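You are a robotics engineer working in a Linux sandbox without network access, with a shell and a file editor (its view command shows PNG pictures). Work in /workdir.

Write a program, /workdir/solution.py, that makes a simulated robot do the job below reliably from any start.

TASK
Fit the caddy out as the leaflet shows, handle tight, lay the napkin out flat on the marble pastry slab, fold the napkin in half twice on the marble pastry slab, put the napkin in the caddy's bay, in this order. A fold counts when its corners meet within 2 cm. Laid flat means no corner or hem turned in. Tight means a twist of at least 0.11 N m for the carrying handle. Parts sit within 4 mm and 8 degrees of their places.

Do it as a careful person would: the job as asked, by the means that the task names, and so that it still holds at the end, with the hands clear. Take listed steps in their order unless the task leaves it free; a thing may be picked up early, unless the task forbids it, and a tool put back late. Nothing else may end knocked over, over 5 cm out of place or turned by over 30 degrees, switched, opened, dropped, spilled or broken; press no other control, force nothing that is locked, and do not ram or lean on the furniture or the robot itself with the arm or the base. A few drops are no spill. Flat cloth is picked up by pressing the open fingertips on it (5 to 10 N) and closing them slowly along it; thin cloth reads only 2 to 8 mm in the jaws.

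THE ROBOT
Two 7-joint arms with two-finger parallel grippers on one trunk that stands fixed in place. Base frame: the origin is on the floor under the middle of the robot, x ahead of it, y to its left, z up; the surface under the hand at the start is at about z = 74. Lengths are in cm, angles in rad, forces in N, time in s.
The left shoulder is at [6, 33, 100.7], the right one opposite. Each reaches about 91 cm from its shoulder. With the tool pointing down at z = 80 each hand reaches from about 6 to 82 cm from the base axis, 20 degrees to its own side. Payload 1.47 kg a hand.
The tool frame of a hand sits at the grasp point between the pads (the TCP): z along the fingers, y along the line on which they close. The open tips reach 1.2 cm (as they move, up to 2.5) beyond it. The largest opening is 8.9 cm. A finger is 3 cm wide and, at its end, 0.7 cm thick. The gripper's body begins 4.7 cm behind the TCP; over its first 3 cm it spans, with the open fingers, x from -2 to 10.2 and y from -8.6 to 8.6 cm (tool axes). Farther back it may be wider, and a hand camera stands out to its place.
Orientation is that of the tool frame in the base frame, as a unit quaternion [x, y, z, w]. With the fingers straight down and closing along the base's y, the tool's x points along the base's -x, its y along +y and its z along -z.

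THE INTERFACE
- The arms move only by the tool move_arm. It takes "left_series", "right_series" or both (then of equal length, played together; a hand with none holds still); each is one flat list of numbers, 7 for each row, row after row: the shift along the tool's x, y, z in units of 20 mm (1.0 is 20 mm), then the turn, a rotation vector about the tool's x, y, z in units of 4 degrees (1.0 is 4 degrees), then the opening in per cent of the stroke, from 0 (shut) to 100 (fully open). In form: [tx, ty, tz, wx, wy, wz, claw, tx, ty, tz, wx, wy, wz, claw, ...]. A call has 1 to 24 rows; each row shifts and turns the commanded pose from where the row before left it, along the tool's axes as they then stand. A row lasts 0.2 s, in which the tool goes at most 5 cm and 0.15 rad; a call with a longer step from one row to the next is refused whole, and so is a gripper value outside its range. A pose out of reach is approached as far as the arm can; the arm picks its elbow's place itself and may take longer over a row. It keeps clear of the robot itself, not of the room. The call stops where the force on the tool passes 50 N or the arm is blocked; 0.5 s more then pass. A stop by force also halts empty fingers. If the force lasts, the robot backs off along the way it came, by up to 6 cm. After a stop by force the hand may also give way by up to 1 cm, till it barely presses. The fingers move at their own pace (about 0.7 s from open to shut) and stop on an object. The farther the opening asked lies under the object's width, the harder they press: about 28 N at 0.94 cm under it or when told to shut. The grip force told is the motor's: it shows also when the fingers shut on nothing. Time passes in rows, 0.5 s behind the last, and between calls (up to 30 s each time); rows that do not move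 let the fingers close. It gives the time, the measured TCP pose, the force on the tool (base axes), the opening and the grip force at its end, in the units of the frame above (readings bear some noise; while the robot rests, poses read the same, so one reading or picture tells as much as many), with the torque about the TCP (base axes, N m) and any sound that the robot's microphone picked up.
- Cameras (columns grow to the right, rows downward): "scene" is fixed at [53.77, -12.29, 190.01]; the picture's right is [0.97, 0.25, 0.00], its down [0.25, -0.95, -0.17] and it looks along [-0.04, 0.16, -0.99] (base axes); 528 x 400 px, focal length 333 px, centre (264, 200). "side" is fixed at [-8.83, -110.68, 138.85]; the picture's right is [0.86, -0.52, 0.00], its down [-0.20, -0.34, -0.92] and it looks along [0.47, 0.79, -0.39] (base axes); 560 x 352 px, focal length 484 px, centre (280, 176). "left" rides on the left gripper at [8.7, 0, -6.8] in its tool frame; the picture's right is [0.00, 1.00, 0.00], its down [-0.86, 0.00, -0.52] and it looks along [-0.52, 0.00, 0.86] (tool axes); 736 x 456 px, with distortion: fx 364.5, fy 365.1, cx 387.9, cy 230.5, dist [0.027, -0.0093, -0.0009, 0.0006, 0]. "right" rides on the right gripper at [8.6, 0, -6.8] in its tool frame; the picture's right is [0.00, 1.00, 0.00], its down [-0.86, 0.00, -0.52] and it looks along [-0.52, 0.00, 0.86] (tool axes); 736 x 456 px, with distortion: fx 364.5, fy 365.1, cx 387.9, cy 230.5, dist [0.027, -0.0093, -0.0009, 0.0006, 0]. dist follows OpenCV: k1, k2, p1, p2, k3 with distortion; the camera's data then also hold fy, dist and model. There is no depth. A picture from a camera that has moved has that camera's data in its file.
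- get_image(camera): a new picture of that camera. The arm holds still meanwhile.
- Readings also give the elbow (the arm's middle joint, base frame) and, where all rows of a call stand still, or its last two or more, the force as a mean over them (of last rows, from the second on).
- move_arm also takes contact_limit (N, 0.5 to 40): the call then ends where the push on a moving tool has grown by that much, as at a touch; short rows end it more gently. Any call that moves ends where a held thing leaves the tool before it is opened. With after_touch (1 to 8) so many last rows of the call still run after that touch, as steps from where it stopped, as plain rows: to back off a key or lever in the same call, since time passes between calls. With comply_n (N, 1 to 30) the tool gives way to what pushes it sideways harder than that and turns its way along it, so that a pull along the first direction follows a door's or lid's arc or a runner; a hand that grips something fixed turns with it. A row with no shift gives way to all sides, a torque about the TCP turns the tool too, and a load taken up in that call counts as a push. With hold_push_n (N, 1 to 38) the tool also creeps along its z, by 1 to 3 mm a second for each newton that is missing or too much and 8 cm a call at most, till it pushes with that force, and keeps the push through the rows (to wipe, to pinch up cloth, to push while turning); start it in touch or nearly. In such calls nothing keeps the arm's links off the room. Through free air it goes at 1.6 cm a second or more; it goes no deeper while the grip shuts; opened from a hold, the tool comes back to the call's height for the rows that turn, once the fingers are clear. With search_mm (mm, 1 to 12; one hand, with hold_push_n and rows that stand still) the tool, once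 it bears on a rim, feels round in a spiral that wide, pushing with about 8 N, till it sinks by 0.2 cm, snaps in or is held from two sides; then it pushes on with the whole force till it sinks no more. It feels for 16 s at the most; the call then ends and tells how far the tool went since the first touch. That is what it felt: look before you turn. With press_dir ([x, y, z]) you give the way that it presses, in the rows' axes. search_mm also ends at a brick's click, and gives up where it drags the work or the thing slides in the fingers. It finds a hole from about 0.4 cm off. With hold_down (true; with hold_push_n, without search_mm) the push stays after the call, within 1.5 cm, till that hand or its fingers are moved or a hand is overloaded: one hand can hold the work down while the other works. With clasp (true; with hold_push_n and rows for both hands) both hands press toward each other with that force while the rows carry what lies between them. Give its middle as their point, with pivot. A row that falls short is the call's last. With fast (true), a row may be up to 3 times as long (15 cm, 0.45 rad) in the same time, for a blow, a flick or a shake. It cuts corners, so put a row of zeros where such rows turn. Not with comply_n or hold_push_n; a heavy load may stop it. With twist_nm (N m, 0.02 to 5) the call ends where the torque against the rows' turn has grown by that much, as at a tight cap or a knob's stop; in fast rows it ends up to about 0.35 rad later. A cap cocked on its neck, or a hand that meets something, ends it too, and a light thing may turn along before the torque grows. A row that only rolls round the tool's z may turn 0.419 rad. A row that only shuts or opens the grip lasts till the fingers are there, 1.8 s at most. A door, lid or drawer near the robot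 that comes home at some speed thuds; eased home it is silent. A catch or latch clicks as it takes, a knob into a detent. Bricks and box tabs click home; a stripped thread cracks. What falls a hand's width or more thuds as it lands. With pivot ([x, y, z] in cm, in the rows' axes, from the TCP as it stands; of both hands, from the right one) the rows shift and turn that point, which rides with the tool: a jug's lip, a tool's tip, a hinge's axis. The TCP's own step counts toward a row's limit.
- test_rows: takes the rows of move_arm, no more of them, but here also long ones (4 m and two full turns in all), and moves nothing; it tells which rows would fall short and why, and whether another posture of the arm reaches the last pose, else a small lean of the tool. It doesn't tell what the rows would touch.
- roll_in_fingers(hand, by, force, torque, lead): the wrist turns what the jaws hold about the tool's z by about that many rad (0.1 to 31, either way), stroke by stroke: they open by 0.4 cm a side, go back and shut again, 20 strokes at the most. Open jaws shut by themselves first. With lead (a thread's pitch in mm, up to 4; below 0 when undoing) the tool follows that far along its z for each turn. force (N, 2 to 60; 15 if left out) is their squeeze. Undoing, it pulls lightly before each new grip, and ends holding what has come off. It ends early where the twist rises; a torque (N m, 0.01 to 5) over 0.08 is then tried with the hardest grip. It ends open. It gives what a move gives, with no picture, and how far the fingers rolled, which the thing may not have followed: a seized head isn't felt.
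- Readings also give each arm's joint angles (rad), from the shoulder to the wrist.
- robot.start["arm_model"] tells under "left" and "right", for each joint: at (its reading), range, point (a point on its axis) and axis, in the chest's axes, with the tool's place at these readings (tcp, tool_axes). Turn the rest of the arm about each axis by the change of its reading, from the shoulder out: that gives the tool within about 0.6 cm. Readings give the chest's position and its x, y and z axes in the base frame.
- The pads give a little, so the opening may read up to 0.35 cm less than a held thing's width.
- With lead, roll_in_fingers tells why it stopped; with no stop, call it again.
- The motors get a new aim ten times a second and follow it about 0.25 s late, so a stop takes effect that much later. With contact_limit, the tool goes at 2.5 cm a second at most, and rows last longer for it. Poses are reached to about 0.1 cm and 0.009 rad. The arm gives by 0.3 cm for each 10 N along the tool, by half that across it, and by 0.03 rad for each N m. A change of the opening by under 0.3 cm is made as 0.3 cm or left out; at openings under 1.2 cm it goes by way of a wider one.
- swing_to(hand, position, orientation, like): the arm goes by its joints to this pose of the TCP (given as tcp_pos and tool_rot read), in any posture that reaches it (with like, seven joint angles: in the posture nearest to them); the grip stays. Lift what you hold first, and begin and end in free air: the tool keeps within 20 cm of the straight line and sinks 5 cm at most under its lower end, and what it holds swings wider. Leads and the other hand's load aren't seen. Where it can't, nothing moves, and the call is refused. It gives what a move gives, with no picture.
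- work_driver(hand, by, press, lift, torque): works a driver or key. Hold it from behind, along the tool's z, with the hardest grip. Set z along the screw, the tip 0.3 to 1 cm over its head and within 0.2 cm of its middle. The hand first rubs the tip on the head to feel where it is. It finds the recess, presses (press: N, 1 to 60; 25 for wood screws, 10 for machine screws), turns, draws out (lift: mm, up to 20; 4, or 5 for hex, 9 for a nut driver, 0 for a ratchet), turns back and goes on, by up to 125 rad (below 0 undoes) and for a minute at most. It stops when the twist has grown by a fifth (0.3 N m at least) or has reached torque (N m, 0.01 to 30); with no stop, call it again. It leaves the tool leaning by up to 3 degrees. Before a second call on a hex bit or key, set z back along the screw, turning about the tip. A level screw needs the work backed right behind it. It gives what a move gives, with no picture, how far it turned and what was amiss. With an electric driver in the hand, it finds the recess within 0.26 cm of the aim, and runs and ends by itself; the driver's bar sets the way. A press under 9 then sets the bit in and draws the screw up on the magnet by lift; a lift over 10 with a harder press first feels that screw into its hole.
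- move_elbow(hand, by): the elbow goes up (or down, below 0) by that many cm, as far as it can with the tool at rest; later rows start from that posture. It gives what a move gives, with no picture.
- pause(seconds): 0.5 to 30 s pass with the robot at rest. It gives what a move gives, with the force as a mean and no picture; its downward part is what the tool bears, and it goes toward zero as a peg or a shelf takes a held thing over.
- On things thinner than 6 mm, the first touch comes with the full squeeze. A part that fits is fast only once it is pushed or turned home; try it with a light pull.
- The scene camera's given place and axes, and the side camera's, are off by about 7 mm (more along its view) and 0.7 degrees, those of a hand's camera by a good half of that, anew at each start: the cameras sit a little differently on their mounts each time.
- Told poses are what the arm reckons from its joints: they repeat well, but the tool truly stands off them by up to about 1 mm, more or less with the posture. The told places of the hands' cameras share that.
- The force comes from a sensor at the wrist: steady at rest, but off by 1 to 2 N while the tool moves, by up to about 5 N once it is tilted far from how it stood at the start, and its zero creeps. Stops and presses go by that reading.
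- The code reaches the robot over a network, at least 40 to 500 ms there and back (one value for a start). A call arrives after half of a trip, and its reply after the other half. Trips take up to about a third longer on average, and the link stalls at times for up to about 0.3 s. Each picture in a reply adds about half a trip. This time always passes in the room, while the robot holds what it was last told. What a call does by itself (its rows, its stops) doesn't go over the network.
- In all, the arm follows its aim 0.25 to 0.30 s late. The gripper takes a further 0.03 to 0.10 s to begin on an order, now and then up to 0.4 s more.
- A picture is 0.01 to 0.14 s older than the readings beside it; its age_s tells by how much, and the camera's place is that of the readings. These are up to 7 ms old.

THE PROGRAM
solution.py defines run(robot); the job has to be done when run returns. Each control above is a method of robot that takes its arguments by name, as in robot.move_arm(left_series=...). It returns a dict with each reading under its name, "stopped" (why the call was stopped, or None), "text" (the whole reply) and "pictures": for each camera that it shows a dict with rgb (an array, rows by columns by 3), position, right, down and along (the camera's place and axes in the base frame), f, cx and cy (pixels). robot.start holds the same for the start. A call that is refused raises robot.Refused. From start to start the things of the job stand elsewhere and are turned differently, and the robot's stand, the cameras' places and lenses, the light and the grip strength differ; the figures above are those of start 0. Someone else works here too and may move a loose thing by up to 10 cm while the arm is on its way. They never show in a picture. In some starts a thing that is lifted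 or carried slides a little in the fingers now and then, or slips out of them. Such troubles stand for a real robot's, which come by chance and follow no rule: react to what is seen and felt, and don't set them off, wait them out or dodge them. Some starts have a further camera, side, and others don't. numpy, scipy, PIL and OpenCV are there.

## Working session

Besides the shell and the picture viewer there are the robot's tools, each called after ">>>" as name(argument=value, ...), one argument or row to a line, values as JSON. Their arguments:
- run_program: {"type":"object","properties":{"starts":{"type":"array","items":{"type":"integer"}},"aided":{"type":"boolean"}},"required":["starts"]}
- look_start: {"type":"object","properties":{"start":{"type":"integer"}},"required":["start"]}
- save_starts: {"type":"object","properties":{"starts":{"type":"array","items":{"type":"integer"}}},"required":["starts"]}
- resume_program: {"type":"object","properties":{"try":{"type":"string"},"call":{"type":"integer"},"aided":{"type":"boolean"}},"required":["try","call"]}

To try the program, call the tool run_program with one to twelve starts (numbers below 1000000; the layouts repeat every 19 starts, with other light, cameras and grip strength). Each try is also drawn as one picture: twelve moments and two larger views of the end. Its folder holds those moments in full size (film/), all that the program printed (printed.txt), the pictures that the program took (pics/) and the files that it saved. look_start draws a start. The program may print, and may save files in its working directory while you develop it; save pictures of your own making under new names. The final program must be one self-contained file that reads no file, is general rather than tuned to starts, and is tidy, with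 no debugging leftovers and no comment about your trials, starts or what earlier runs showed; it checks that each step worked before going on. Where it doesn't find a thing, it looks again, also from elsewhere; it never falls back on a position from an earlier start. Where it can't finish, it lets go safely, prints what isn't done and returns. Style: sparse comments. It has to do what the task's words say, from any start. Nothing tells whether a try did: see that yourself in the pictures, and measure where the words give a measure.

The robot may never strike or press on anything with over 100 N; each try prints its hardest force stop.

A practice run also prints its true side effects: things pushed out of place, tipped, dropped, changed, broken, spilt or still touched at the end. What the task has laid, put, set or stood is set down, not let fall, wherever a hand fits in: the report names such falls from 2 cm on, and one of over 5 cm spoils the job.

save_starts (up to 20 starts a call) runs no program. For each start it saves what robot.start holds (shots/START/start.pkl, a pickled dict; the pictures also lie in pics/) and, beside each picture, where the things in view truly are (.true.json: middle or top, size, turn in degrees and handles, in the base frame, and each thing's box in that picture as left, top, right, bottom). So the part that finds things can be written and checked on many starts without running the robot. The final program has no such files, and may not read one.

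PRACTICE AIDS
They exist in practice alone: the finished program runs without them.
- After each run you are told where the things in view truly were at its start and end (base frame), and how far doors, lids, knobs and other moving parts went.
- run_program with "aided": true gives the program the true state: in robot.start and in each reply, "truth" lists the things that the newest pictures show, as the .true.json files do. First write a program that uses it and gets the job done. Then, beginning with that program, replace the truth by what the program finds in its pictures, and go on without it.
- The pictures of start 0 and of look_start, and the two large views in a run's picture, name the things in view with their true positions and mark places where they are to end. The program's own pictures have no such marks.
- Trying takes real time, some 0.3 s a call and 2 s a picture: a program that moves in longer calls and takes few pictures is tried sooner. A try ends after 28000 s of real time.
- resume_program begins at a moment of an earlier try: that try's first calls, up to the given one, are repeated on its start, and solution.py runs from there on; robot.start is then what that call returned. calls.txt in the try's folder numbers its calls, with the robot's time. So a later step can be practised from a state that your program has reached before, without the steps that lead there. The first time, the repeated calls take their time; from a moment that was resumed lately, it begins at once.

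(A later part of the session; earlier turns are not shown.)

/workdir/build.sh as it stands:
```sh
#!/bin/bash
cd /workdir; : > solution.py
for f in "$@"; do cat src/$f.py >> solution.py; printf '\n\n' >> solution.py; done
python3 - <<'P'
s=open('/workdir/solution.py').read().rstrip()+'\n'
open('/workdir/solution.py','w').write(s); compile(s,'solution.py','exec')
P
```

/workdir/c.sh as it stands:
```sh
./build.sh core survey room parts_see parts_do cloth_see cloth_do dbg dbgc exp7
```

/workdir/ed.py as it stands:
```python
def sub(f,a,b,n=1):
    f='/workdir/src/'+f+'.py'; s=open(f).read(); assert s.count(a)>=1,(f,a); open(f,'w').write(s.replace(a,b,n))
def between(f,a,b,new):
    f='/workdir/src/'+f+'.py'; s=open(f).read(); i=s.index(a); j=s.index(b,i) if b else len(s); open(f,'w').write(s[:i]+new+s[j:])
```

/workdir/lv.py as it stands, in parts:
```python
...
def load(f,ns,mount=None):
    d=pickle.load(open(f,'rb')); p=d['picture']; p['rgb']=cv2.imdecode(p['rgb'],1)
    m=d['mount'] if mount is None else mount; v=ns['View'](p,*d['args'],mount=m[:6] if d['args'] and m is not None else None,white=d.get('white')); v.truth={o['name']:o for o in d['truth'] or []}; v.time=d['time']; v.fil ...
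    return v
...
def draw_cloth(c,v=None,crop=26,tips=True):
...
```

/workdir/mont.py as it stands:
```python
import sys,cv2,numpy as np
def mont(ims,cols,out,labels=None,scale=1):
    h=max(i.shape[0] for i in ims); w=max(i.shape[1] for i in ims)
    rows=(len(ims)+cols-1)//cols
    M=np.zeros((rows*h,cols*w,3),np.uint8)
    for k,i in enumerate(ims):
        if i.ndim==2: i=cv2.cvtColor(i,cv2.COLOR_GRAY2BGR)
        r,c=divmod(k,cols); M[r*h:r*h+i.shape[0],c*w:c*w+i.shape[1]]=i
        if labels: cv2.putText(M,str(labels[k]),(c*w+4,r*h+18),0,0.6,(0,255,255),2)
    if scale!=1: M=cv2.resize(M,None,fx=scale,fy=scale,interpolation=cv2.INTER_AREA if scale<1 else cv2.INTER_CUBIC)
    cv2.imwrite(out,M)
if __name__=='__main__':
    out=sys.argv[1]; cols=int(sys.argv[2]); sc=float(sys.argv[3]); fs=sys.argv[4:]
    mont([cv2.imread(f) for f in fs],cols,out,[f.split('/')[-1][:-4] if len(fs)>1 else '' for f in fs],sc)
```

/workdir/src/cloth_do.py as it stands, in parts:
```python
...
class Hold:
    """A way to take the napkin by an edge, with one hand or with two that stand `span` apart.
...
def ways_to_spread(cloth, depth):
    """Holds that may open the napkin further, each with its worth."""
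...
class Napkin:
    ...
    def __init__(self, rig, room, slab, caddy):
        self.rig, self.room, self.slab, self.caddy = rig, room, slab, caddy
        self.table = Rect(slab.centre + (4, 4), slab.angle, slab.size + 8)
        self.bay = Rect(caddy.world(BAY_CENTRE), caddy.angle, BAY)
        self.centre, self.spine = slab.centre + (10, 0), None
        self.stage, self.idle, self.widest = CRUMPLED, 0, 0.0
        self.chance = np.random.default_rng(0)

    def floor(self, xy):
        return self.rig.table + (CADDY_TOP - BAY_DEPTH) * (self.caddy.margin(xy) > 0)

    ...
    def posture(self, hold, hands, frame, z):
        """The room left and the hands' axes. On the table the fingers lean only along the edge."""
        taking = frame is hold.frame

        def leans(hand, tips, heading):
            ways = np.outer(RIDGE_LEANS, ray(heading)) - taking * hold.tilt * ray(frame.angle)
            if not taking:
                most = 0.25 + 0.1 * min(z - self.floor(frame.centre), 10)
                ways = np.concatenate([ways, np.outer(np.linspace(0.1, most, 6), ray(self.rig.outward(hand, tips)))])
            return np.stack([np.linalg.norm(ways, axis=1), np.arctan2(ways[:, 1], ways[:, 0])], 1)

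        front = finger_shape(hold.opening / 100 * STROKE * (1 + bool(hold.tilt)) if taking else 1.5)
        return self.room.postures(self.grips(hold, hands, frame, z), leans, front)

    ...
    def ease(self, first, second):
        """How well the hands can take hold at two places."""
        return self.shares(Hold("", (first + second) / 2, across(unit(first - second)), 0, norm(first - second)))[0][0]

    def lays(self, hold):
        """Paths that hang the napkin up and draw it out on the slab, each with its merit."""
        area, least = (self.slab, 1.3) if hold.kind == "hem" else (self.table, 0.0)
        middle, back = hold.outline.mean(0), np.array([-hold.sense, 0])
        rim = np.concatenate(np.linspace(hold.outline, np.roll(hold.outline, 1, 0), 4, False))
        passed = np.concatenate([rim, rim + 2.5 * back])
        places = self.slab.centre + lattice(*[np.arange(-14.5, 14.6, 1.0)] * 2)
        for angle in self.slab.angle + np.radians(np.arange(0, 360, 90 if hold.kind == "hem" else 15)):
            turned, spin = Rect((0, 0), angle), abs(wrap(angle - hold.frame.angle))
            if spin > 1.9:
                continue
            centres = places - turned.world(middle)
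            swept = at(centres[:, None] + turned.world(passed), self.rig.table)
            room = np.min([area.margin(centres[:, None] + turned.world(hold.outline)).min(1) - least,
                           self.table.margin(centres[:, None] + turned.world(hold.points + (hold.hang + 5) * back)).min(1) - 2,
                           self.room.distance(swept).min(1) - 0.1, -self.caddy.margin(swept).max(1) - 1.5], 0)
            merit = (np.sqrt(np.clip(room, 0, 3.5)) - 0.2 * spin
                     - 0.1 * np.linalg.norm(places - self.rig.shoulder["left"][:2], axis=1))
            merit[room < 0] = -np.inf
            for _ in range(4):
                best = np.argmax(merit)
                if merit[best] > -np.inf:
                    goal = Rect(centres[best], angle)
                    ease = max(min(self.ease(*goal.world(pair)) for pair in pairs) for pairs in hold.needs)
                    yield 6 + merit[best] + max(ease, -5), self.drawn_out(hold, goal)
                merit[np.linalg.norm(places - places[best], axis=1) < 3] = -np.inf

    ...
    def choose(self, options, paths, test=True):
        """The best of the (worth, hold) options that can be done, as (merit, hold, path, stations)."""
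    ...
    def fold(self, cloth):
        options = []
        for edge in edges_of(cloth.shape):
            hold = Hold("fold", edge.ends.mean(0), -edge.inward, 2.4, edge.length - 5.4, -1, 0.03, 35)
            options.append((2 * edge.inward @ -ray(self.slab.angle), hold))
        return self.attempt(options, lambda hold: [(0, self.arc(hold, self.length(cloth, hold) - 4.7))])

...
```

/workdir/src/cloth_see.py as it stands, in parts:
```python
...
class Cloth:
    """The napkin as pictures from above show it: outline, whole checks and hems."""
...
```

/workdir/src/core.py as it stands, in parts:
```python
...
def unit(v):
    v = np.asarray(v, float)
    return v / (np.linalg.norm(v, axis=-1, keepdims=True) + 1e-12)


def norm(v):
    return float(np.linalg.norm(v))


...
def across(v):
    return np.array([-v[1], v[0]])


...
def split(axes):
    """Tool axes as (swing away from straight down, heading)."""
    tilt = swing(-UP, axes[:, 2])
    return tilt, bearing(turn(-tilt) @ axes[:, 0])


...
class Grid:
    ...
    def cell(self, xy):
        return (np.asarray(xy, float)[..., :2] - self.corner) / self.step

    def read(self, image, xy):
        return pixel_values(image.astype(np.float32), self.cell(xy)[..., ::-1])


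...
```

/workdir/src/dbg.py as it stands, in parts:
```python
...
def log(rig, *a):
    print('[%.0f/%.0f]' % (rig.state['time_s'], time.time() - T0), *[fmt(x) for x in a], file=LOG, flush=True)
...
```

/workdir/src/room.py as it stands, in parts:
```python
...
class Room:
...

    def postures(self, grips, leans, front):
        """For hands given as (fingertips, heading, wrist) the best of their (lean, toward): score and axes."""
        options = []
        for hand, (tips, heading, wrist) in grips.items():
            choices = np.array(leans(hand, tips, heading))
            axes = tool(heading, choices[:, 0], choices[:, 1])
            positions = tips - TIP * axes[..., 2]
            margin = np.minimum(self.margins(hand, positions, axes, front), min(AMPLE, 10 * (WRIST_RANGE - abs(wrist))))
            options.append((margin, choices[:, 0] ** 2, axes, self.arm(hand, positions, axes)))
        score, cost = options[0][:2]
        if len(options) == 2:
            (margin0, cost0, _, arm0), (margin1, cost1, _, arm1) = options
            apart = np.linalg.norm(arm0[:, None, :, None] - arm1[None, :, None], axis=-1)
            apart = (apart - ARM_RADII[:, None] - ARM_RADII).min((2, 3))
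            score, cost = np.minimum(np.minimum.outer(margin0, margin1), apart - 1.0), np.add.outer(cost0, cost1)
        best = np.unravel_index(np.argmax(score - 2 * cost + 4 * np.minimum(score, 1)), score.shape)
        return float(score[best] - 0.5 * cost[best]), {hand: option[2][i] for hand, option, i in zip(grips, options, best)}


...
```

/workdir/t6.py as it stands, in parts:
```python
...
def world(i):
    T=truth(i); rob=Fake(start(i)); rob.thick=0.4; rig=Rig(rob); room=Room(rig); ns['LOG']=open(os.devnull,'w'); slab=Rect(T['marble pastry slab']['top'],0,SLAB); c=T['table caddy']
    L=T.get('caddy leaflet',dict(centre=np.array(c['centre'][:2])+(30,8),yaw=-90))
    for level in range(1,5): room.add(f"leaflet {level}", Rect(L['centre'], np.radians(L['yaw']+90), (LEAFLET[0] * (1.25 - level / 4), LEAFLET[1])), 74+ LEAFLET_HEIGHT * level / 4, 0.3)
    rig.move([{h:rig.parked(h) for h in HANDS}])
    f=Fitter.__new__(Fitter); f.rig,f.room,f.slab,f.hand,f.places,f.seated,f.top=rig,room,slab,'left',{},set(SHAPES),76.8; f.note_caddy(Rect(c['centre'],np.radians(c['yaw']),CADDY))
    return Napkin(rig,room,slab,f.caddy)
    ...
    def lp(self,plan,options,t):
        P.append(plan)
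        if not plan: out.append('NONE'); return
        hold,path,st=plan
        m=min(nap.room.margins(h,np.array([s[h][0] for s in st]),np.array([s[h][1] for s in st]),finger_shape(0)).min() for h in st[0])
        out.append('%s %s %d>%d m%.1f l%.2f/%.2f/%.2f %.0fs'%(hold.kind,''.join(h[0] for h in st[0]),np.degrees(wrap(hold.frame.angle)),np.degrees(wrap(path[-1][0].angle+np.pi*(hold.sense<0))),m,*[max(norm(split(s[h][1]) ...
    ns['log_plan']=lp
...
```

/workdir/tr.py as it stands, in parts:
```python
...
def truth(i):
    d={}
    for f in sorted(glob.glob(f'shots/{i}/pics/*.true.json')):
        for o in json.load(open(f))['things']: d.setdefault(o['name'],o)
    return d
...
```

```bash
cd /workdir && python - <<'E'
s=open('t6.py').read()
s=s.replace("*[max(norm(split(s[h][1])[0]) for h in s for s in [s]) for s in (st[0],st[len(st)//2],st[-1])] if 0 else [","*[")
open('t6.py','w').write(s)
E
export OMP_NUM_THREADS=1; (python t6.py 0 1 2 3 4 5 6 7 8 9 & python t6.py 10 11 12 13 14 15 16 17 18; wait) 2>&1 | sort -n
```

```text
0 caddy -173 hem lr 5>-180 m3.2 l0.00/0.23/0.00 4s | [-1.5 -0.5] | fold lr 0>-180 m6.9 l0.03/0.00/0.00 0s | fold r -90>90 m3.7 l0.03/0.00/0.00 0s | stow r -90>-173 m2.3 l0.55/0.56/0.00 0s
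1 caddy 100 hem lr 5>0 m3.2 l0.00/0.11/0.19 2s | [ 2.5 -1.5] | fold lr 0>-180 m4.6 l0.36/0.00/0.00 0s | fold r -90>90 m6.2 l0.03/0.00/0.00 0s | stow r -90>-80 m2.3 l0.55/0.10/0.00 0s
2 caddy -87 hem rl -174>-180 m3.7 l0.00/0.14/0.12 3s | [-3.5 -1.5] | fold lr 0>-180 m3.2 l0.12/0.00/0.00 0s | fold r -90>90 m6.9 l0.03/0.00/0.00 0s | stow r -90>-87 m2.3 l0.55/0.33/0.00 0s
3 caddy -173 hem rl -174>-90 m3.1 l0.00/0.41/0.48 1s | [-5.5  0.5] | fold lr 0>-180 m2.2 l0.24/0.00/0.00 0s | fold r -90>90 m3.8 l0.03/0.00/0.00 0s | stow r -90>-173 m2.3 l0.55/0.10/0.00 0s
4 caddy 1 hem rl -174>-90 m4.6 l0.00/0.41/0.48 1s | [-5.5  0.5] | fold lr 0>-180 m3.6 l0.36/0.00/0.00 0s | fold r -90>90 m6.9 l0.03/0.00/0.00 0s | stow r -90>-179 m2.3 l0.55/0.33/0.00 0s
5 caddy -91 hem rl -174>-90 m6.6 l0.00/0.32/0.48 3s | [-2.5  1.5] | fold lr 90>-90 m3.6 l0.36/0.34/0.42 0s | fold r 0>-180 m6.9 l0.03/0.00/0.00 0s | stow r 0>89 m2.3 l0.55/0.00/0.18 0s
6 caddy -86 hem rl -84>-90 m7.0 l0.12/0.07/0.12 3s | [-4.5  3.5] | fold rl 90>-90 m3.2 l0.24/0.06/0.34 0s | fold r 0>-180 m6.9 l0.03/0.00/0.00 0s | stow r 0>-86 m2.3 l0.55/0.33/0.00 0s
7 caddy -84 hem lr 5>-180 m4.5 l0.00/0.23/0.00 4s | [-2.5  1.5] | fold lr 0>-180 m6.9 l0.03/0.00/0.00 0s | fold r -90>90 m6.9 l0.03/0.00/0.00 0s | stow r -90>-84 m2.3 l0.55/0.33/0.00 0s
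8 caddy -90 hem lr 5>-90 m4.9 l0.12/0.26/0.38 4s | [-2.5  1.5] | fold lr 0>-180 m5.4 l0.24/0.00/0.00 0s | fold r -90>90 m6.9 l0.03/0.00/0.00 0s | stow r -90>-90 m2.3 l0.55/0.33/0.00 0s
9 caddy 0 hem rl -174>-180 m2.5 l0.12/0.14/0.00 1s | [-4.5 -2.5] | fold lr 90>-90 m1.9 l0.36/0.32/0.26 0s | fold r -180>0 m4.8 l0.24/0.00/0.00 0s | stow r 179>-180 m2.3 l0.55/0.00/0.00 0s
10 caddy 20 hem rl -174>-180 m4.6 l0.00/0.33/0.00 2s | [-4.5 -3.5] | fold lr 0>-180 m4.9 l0.24/0.00/0.00 0s | fold r -90>90 m6.4 l0.03/0.00/0.00 0s | stow r -90>20 m2.3 l0.55/0.00/0.00 0s
11 caddy -94 hem rl -174>-90 m6.5 l0.00/0.41/0.48 4s | [-2.5  1.5] | fold lr 90>-90 m3.2 l0.24/0.55/0.50 0s | fold r 0>-180 m6.9 l0.03/0.00/0.00 0s | stow r 0>86 m2.3 l0.55/0.00/0.00 0s
12 caddy -80 hem lr 5>-180 m5.9 l0.00/0.14/0.00 5s | [-1.5 -0.5] | fold lr 0>-180 m4.7 l0.03/0.00/0.00 0s | fold l -90>90 m6.9 l0.03/0.00/0.00 0s | stow l -90>-80 m2.3 l0.55/0.00/0.00 0s
13 caddy -92 hem rl -84>-90 m3.6 l0.12/0.07/0.12 5s | [-2.5  0.5] | fold lr 0>-180 m6.7 l0.03/0.00/0.00 0s | fold r -90>90 m6.9 l0.03/0.00/0.00 0s | stow l -90>-92 m2.3 l0.55/0.00/0.00 0s
14 caddy 13 hem rl -84>-90 m7.0 l0.12/0.07/0.12 2s | [-1.5 -3.5] | fold lr 0>-180 m4.0 l0.03/0.00/0.00 0s | fold l -90>90 m3.7 l0.03/0.00/0.00 0s | stow l -90>13 m2.3 l0.55/0.00/0.00 0s
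15 caddy 94 hem rl -174>-180 m2.9 l0.12/0.30/0.12 3s | [-4.5  1.5] | fold rl -180>0 m3.0 l0.03/0.03/0.18 0s | fold r -90>90 m6.2 l0.03/0.00/0.00 0s | stow r -90>-86 m2.3 l0.55/0.33/0.00 0s
16 caddy -81 hem rl -174>-90 m3.4 l0.00/0.26/0.38 2s | [-5.5 -1.5] | fold lr 0>-180 m1.7 l0.03/0.00/0.00 0s | fold r -90>90 m6.9 l0.03/0.00/0.00 0s | stow r -90>-81 m2.3 l0.55/0.00/0.00 0s
17 caddy -87 hem rl -84>-90 m3.7 l0.12/0.07/0.12 5s | [-1.5 -0.5] | fold lr 0>-180 m6.9 l0.03/0.00/0.00 0s | fold l -90>90 m6.9 l0.03/0.00/0.00 0s | stow l -90>-87 m2.3 l0.55/0.00/0.00 0s
18 caddy -90 hem rl -174>-180 m7.0 l0.00/0.23/0.00 5s | [-2.5  1.5] | fold lr 0>-180 m4.2 l0.12/0.00/0.00 0s | fold r -90>90 m6.9 l0.03/0.00/0.00 0s | stow r -90>-90 m2.3 l0.55/0.56/0.00 0s
```

```bash
cd /workdir && grep -n "postures" src/parts_do.py; python - <<'E'
from ed import *
sub('room','def postures(self, grips, leans, front):','def postures(self, grips, leans, front, stiffness):')
sub('room','''options.append((margin, choices[:, 0] ** 2, axes,''','''options.append((margin, choices[:, 0] ** 2 - choices[:, 0].min() ** 2, axes,''')
sub('room','''        best = np.unravel_index(np.argmax(score - 2 * cost + 4 * np.minimum(score, 1)), score.shape)
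        return float(score[best] - 0.5 * cost[best]), {''','''        score = np.minimum(score, score / (1 + stiffness * cost))
        best = np.unravel_index(np.argmax(score - 2 * cost), score.shape)
        return float(score[best]), {''')
sub('cloth_do','''        taking = frame is hold.frame
''','''        taking, height = frame is hold.frame, z - self.floor(frame.centre)
''')
sub('cloth_do','''most = 0.25 + 0.1 * min(z - self.floor(frame.centre), 10)''','''most = 0.2 + 0.07 * min(height, 15)''')
sub('cloth_do','''leans, front)

    def shares''','''leans, front, 5.0 if height < 5 else 0.5)

    def shares''')
sub('cloth_do','options.append((2 * edge.inward','options.append((3 * edge.inward')
E
./c.sh; export OMP_NUM_THREADS=1; (python t6.py 0 1 2 3 4 5 6 7 8 9 & python t6.py 10 11 12 13 14 15 16 17 18; wait) 2>&1 | sort -n
```

```text
0 caddy -173 hem lr 5>0 m3.2 l0.00/0.06/0.10 4s | [2.5 0.5] | fold lr 0>-180 m5.2 l0.12/0.00/0.00 0s | fold r -90>90 m3.0 l0.03/0.00/0.00 0s | stow r -90>-173 m2.3 l0.55/0.56/0.00 0s
1 caddy 100 hem lr 5>-180 m3.2 l0.00/0.23/0.00 2s | [-3.5 -1.5] | fold lr 0>-180 m3.4 l0.03/0.00/0.00 0s | fold r -90>90 m3.0 l0.03/0.00/0.00 0s | stow r -90>-80 m2.3 l0.55/0.10/0.00 0s
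2 caddy -87 hem rl -174>-180 m3.7 l0.00/0.14/0.12 3s | [-3.5 -1.5] | fold lr 0>-180 m3.2 l0.12/0.00/0.00 0s | fold r -90>90 m6.9 l0.03/0.00/0.00 0s | stow r -90>-87 m2.3 l0.55/0.33/0.00 0s
3 caddy -173 hem rl -174>90 m1.6 l0.00/0.45/0.12 1s | [-5.5  2.5] | fold lr 0>-180 m1.1 l0.24/0.00/0.00 0s | fold r -90>90 m2.7 l0.03/0.00/0.00 0s | stow r -90>-173 m2.3 l0.55/0.10/0.00 0s
4 caddy 1 hem rl -174>-180 m5.1 l0.00/0.33/0.00 1s | [-2.5  0.5] | fold rl -180>0 m5.3 l0.03/0.04/0.26 0s | fold r -90>90 m6.9 l0.03/0.00/0.00 0s | stow r -90>-179 m2.3 l0.55/0.33/0.00 0s
5 caddy -91 hem rl -174>90 m3.7 l0.00/0.48/0.10 3s | [-4.5  3.5] | fold lr 0>-180 m4.8 l0.24/0.00/0.00 0s | fold r -90>90 m6.9 l0.03/0.00/0.00 0s | stow r -90>-91 m1.8 l0.55/0.56/0.00 0s
6 caddy -86 hem rl -174>-180 m3.7 l0.00/0.14/0.00 3s | [-2.5 -1.5] | fold lr 0>-180 m3.2 l0.03/0.00/0.00 0s | fold r -90>90 m6.9 l0.03/0.00/0.00 0s | stow r -90>-86 m2.3 l0.55/0.33/0.00 0s
7 caddy -84 hem lr 5>-180 m4.5 l0.00/0.23/0.00 4s | [-2.5  1.5] | fold lr 0>-180 m6.9 l0.03/0.00/0.00 0s | fold r -90>90 m6.9 l0.03/0.00/0.00 0s | stow r -90>-84 m2.3 l0.55/0.33/0.00 0s
8 caddy -90 hem rl -174>-180 m2.8 l0.00/0.23/0.00 4s | [-2.5  1.5] | fold lr 0>-180 m5.4 l0.24/0.00/0.00 0s | fold r -90>90 m6.9 l0.03/0.00/0.00 0s | stow r -90>-90 m2.3 l0.55/0.33/0.00 0s
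9 caddy 0 hem rl -174>-180 m2.3 l0.00/0.14/0.00 1s | [-4.5 -2.5] | fold lr 90>-90 m1.6 l0.36/0.29/0.26 0s | fold r -180>0 m2.9 l0.12/0.00/0.00 0s | stow r 179>-180 m2.3 l0.55/0.00/0.00 0s
10 caddy 20 hem rl -174>-180 m3.4 l0.00/0.33/0.00 2s | [-1.5 -2.5] | fold lr 0>-180 m2.5 l0.36/0.00/0.00 0s | fold r -90>90 m5.9 l0.03/0.00/0.00 0s | stow r -90>20 m2.3 l0.55/0.00/0.00 0s
11 caddy -94 hem rl -174>-180 m7.0 l0.00/0.33/0.00 4s | [-2.5  1.5] | fold lr 0>-180 m1.1 l0.36/0.00/0.00 0s | fold r -90>90 m6.9 l0.03/0.00/0.00 0s | stow r -90>-94 m2.3 l0.55/0.33/0.00 0s
12 caddy -80 hem lr 5>-180 m5.9 l0.00/0.14/0.00 5s | [-1.5 -0.5] | fold lr 0>-180 m4.7 l0.03/0.00/0.00 0s | fold l -90>90 m6.9 l0.03/0.00/0.00 0s | stow l -90>-80 m2.3 l0.55/0.00/0.00 0s
13 caddy -92 hem lr 5>-180 m3.8 l0.12/0.14/0.00 5s | [-2.5  1.5] | fold lr 0>-180 m5.8 l0.03/0.00/0.00 0s | fold l -90>90 m5.2 l0.03/0.00/0.00 0s | stow l -90>-92 m2.3 l0.55/0.00/0.00 0s
14 caddy 13 hem rl -84>-90 m7.0 l0.12/0.07/0.12 2s | [-1.5 -3.5] | fold lr 0>-180 m4.0 l0.03/0.00/0.00 0s | fold l -90>90 m3.7 l0.03/0.00/0.00 0s | stow l -90>13 m2.3 l0.55/0.00/0.00 0s
15 caddy 94 hem rl -174>-180 m2.8 l0.00/0.33/0.00 3s | [-4.5  1.5] | fold lr 0>-180 m0.6 l0.36/0.00/0.00 0s | fold r -90>90 m3.1 l0.03/0.02/0.12 0s | stow r -90>-86 m2.3 l0.55/0.33/0.00 0s
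16 caddy -81 hem rl -174>-180 m7.0 l0.00/0.23/0.00 2s | [-3.5 -2.5] | fold lr 0>-180 m1.8 l0.03/0.00/0.00 0s | fold r -90>90 m6.9 l0.03/0.00/0.00 0s | stow r -90>-81 m2.3 l0.55/0.00/0.00 0s
17 caddy -87 hem lr 5>-180 m3.7 l0.12/0.14/0.00 6s | [-2.5  1.5] | fold lr 0>-180 m6.1 l0.03/0.00/0.00 0s | fold l -90>90 m6.9 l0.03/0.00/0.00 0s | stow l -90>-87 m2.3 l0.55/0.00/0.00 0s
18 caddy -90 hem rl -174>-180 m7.0 l0.00/0.23/0.00 6s | [-2.5  1.5] | fold lr 0>-180 m4.2 l0.12/0.00/0.00 0s | fold r -90>90 m6.9 l0.03/0.00/0.00 0s | stow r -90>-90 m2.3 l0.55/0.56/0.00 0s
```

```bash
cd /workdir && python - <<'E'
from ed import *
between('cloth_do','''        return self.shares(Hold("", (first''','''    def lays''','''        hold = Hold("", (first + second) / 2, across(unit(first - second)), 0, norm(first - second))
        return self.shares(hold)[0][0] - 2.5 * unit(first - second)[0] ** 2

''')
sub('cloth_do','area, least = (self.slab, 1.3) if hold.kind == "hem" else (self.table, 0.0)','area, least, ample = (self.slab, 1.3, 1.0) if hold.kind == "hem" else (self.table, 0.0, 3.5)')
sub('cloth_do','np.clip(room, 0, 3.5)','np.clip(room, 0, ample)')
sub('cloth_do','np.linalg.norm(places - places[best], axis=1) < 3]','np.linalg.norm(places - places[best], axis=1) < 0.9 + 0.6 * ample]')
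sub('cloth_do','''            for _ in range(4):
                best = np.argmax(merit)''','''            for _ in range(10 if hold.kind == "hem" else 4):
                best = np.argmax(merit)''')
E
./c.sh; export OMP_NUM_THREADS=1; (python t6.py 0 1 2 3 4 5 6 7 8 9 & python t6.py 10 11 12 13 14 15 16 17 18; wait) 2>&1 | sort -n | cut -c1-150
```

```text
0 caddy -173 hem lr 5>0 m3.2 l0.00/0.00/0.00 8s | [1.5 2.5] | fold lr 0>-180 m3.6 l0.03/0.00/0.00 0s | fold r -90>90 m2.6 l0.03/0.03/0.15 0s | stow r 
1 caddy 100 hem lr 5>-180 m3.2 l0.00/0.23/0.00 5s | [-4.5 -1.5] | fold lr 0>-180 m5.6 l0.03/0.00/0.00 0s | fold r -90>90 m3.3 l0.03/0.02/0.10 0s | sto
2 caddy -87 hem rl -174>-180 m3.7 l0.00/0.14/0.00 7s | [-2.5 -2.5] | fold lr 0>-180 m2.9 l0.03/0.00/0.00 0s | fold r -90>90 m6.9 l0.03/0.00/0.00 0s | 
3 caddy -173 hem rl -174>-180 m4.2 l0.00/0.33/0.00 3s | [-4.5  1.5] | fold lr 0>-180 m0.9 l0.24/0.00/0.00 0s | fold r -90>90 m3.3 l0.03/0.00/0.00 0s |
4 caddy 1 hem rl -174>-180 m3.7 l0.00/0.33/0.00 3s | [-4.5  2.5] | fold lr 0>-180 m2.6 l0.24/0.00/0.00 0s | fold r -90>90 m5.5 l0.03/0.00/0.00 0s | st
5 caddy -91 hem rl -174>-180 m5.6 l0.00/0.23/0.00 6s | [-4.5  3.5] | fold lr 0>-180 m4.8 l0.24/0.00/0.00 0s | fold r -90>90 m6.9 l0.03/0.00/0.00 0s | 
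6 caddy -86 hem rl -174>-180 m3.7 l0.00/0.14/0.00 8s | [-2.5 -2.5] | fold lr 0>-180 m4.0 l0.03/0.00/0.00 0s | fold r -90>90 m6.9 l0.03/0.00/0.00 0s | 
7 caddy -84 hem rl -174>-180 m3.0 l0.00/0.14/0.00 10s | [-4.5  3.5] | fold lr 0>-180 m6.2 l0.03/0.00/0.00 0s | fold r -90>90 m6.9 l0.03/0.00/0.00 0s |
8 caddy -90 hem rl -174>-180 m6.7 l0.00/0.23/0.00 10s | [-4.5  3.5] | fold lr 0>-180 m6.7 l0.12/0.00/0.00 0s | fold r -90>90 m6.9 l0.03/0.00/0.00 0s |
9 caddy 0 hem rl -174>-90 m2.3 l0.00/0.21/0.29 1s | [-5.5 -4.5] | fold lr 0>-180 m2.5 l0.12/0.00/0.00 0s | fold r 90>-90 m5.3 l0.03/0.00/0.00 0s | sto
10 caddy 20 hem rl -174>-180 m4.6 l0.00/0.23/0.00 4s | [-5.5 -1.5] | fold lr 0>-180 m5.1 l0.12/0.00/0.00 0s | fold r -90>90 m4.9 l0.03/0.00/0.00 0s | 
11 caddy -94 hem rl -174>-180 m2.9 l0.00/0.23/0.00 9s | [-4.5  3.5] | fold lr 0>-180 m4.1 l0.24/0.00/0.00 0s | fold r -90>90 m6.9 l0.03/0.00/0.00 0s |
12 caddy -80 hem lr 5>-180 m3.3 l0.00/0.04/0.00 12s | [-4.5  3.5] | fold lr 0>-180 m4.0 l0.03/0.00/0.00 0s | fold l -90>90 m5.4 l0.03/0.00/0.00 0s | s
13 caddy -92 hem lr 5>-180 m3.6 l0.12/0.14/0.00 12s | [-2.5  3.5] | fold lr 0>-180 m4.0 l0.03/0.00/0.00 0s | fold l -90>90 m6.9 l0.03/0.00/0.00 0s | s
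14 caddy 13 hem rl -84>-180 m3.9 l0.12/0.14/0.00 4s | [-2.5 -2.5] | fold lr 0>-180 m3.6 l0.03/0.00/0.00 0s | fold l -90>90 m6.4 l0.03/0.00/0.00 0s | s
15 caddy 94 hem rl -174>-180 m2.8 l0.00/0.33/0.00 6s | [-4.5  0.5] | fold rl -180>0 m3.8 l0.03/0.03/0.21 0s | fold r -90>90 m6.9 l0.03/0.00/0.00 0s | 
16 caddy -81 hem rl -174>-180 m7.0 l0.00/0.23/0.00 5s | [-4.5 -2.5] | fold lr 0>-180 m2.3 l0.03/0.00/0.00 0s | fold r -90>90 m6.9 l0.03/0.00/0.00 0s |
17 caddy -87 hem rl -174>-180 m3.9 l0.00/0.04/0.00 12s | [-4.5  3.5] | fold lr 0>-180 m4.9 l0.03/0.00/0.00 0s | fold l -90>90 m6.6 l0.03/0.00/0.00 0s 
18 caddy -90 hem lr 5>-180 m2.8 l0.12/0.23/0.00 13s | [-4.5  3.5] | fold lr 0>-180 m4.7 l0.03/0.00/0.00 0s | fold r -90>90 m6.9 l0.03/0.00/0.00 0s | s
```

```bash
cd /workdir && python - <<'E'
from ed import *
between('cloth_do','''        hold = Hold("", (first''','''    def lays''','''        key = frozenset(map(tuple, np.round([first, second])))
        if key not in self.eases:
            hold = Hold("", (first + second) / 2, across(unit(first - second)), 0, norm(first - second))
            self.eases[key] = self.shares(hold)[0][0] - 2.5 * unit(first - second)[0] ** 2
        return self.eases[key]

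''')
sub('cloth_do','''        self.chance = np.random.default_rng(0)''','''        self.chance, self.eases = np.random.default_rng(0), {}''')
E
./c.sh; cat > c9.py <<'E'
"""plans on stored pictures: python c9.py RUN start:look ..."""
from t6 import *
import lv,re,cv2
from mont import mont
ims=[];lab=[]
for s,i in [map(int,a.split(':')) for a in sys.argv[2:]]:
    d=f'runs/{sys.argv[1]}_start{s}'; txt=open(d+'/log.txt').read(); k=int(re.findall(r'LOOK (\d+)',txt)[i])
    nap=world(s%19); v=lv.load(f'{d}/view_{k:03d}_right.pkl',ns)
    c=Cloth([v],v.truth['napkin']['centre'],74.2,nap.slab); t=time.time()
    ops=list(ways_to_spread(c,0)); plan=nap.choose(ops,nap.lays)[1:]
    P=lambda xy:tuple(int(round(t)) for t in c.grid.cell(xy)[::-1])
    if plan:
        lay,path,st=plan; goal=path[-1][0]
        for p in lay.frame.world(lay.points): cv2.circle(c.rgb,P(p),8,(0,255,255),2)
        cv2.polylines(c.rgb,[np.array([P(p) for p in goal.world(lay.outline)])],True,(255,128,0),2)
        for p in goal.world(lay.points): cv2.circle(c.rgb,P(p),8,(255,128,0),2)
    ims.append(cv2.resize(lv.draw_cloth(c,v,crop=32,tips=False),None,fx=0.58,fy=0.58,interpolation=cv2.INTER_AREA)); lab.append(f'{s} {plan and (lay.kind,lay.sense)} {time.time()-t:.0f}s')
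    print(s,i,[(round(w,1),l.kind) for w,l in sorted(ops,key=lambda o:-o[0])][:12:2], plan and [round(norm(split(r)[0]),2) for _,r in st[0].values()])
mont(ims,6,'/tmp/a.png',lab)
E
OMP_NUM_THREADS=1 python c9.py 012 57:0 57:1 57:2 57:3 58:0 58:3 60:1 60:2 60:3 65:1 65:3 65:4 72:1 72:2 72:3 72:4 72:5 72:6
```

```text
57 0 [(7.2, 'part'), (np.float64(-1.7), 'tip'), (np.float64(-1.8), 'tip'), (np.float64(-2.0), 'tip'), (np.float64(-2.4), 'tip'), (np.float64(-2.4), 'tip')] [0.36, 0.24]
57 1 [(np.float64(-1.8), 'tip'), (np.float64(-2.6), 'tip'), (np.float64(-2.8), 'tip'), (np.float64(-3.7), 'tip'), (np.float64(-4.8), 'tip')] [0.0]
57 2 [(25.0, 'hem'), (17.7, 'part'), (17.6, 'part'), (np.float64(4.3), 'tip'), (np.float64(2.7), 'tip'), (np.float64(2.7), 'tip')] [0.12, 0.0]
57 3 [(30.0, 'hem'), (30.0, 'hem'), (np.float64(27.2), 'hem'), (np.float64(27.0), 'hem'), (25.0, 'hem'), (np.float64(23.7), 'hem')] [0.0, 0.12]
58 0 [(11.0, 'part'), (10.5, 'part'), (np.float64(-0.0), 'tip'), (np.float64(-1.2), 'tip'), (np.float64(-2.2), 'tip'), (np.float64(-3.4), 'tip')] [0.0]
58 3 [(12.1, 'part'), (11.3, 'part'), (np.float64(2.7), 'tip'), (np.float64(0.5), 'tip'), (np.float64(0.4), 'tip'), (np.float64(-1.7), 'tip')] [0.24, 0.12]
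60 1 [(10.4, 'part'), (10.0, 'part'), (np.float64(3.4), 'tip'), (np.float64(-1.3), 'tip'), (np.float64(-2.6), 'tip'), (np.float64(-4.3), 'tip')] [0.36, 0.24]
60 2 [(16.4, 'part'), (np.float64(1.7), 'tip'), (np.float64(0.3), 'tip'), (np.float64(-0.4), 'tip'), (np.float64(-2.3), 'tip'), (np.float64(-3.3), 'tip')] [0.24, 0.12]
60 3 [(np.float64(26.2), 'hem'), (np.float64(25.2), 'hem'), (25.0, 'hem'), (np.float64(19.0), 'hem'), (17.9, 'part'), (np.float64(17.3), 'hem')] [0.0, 0.0]
65 1 [(11.4, 'part'), (np.float64(-2.2), 'tip'), (np.float64(-2.7), 'tip'), (np.float64(-3.2), 'tip'), (np.float64(-4.6), 'tip'), (np.float64(-4.8), 'tip')] [0.0, 0.0]
65 3 [(15.7, 'part'), (14.8, 'part'), (13.4, 'part'), (13.1, 'part'), (12.7, 'part'), (11.7, 'part')] [0.0, 0.36]
65 4 [(13.1, 'part'), (12.3, 'part'), (np.float64(2.7), 'tip'), (np.float64(0.9), 'tip'), (np.float64(0.9), 'tip'), (np.float64(0.9), 'tip')] [0.0, 0.0]
72 1 [(10.6, 'part'), (np.float64(2.1), 'tip'), (np.float64(-1.5), 'tip'), (np.float64(-2.3), 'tip'), (np.float64(-3.3), 'tip'), (np.float64(-4.3), 'tip')] [0.36, 0.12]
72 2 [(10.7, 'part'), (10.6, 'part'), (9.5, 'part'), (np.float64(3.3), 'tip'), (np.float64(-1.0), 'tip'), (np.float64(-3.9), 'tip')] [0.36, 0.24]
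72 3 [(15.8, 'part'), (13.6, 'part'), (10.9, 'part'), (np.float64(3.0), 'tip'), (np.float64(3.0), 'tip'), (np.float64(2.9), 'tip')] [0.24, 0.0]
72 4 [(14.3, 'part'), (9.1, 'part'), (np.float64(2.2), 'tip'), (np.float64(1.0), 'tip'), (np.float64(0.6), 'tip'), (np.float64(-2.9), 'tip')] [0.36, 0.0]
72 5 [(12.3, 'part'), (np.float64(-1.9), 'tip'), (np.float64(-2.8), 'tip'), (np.float64(-3.2), 'tip'), (np.float64(-5.7), 'tip')] [0.24, 0.24]
72 6 [(12.1, 'part'), (10.5, 'part'), (10.3, 'part'), (9.7, 'part'), (np.float64(2.8), 'tip'), (np.float64(1.8), 'tip')] [0.12, 0.36]
```

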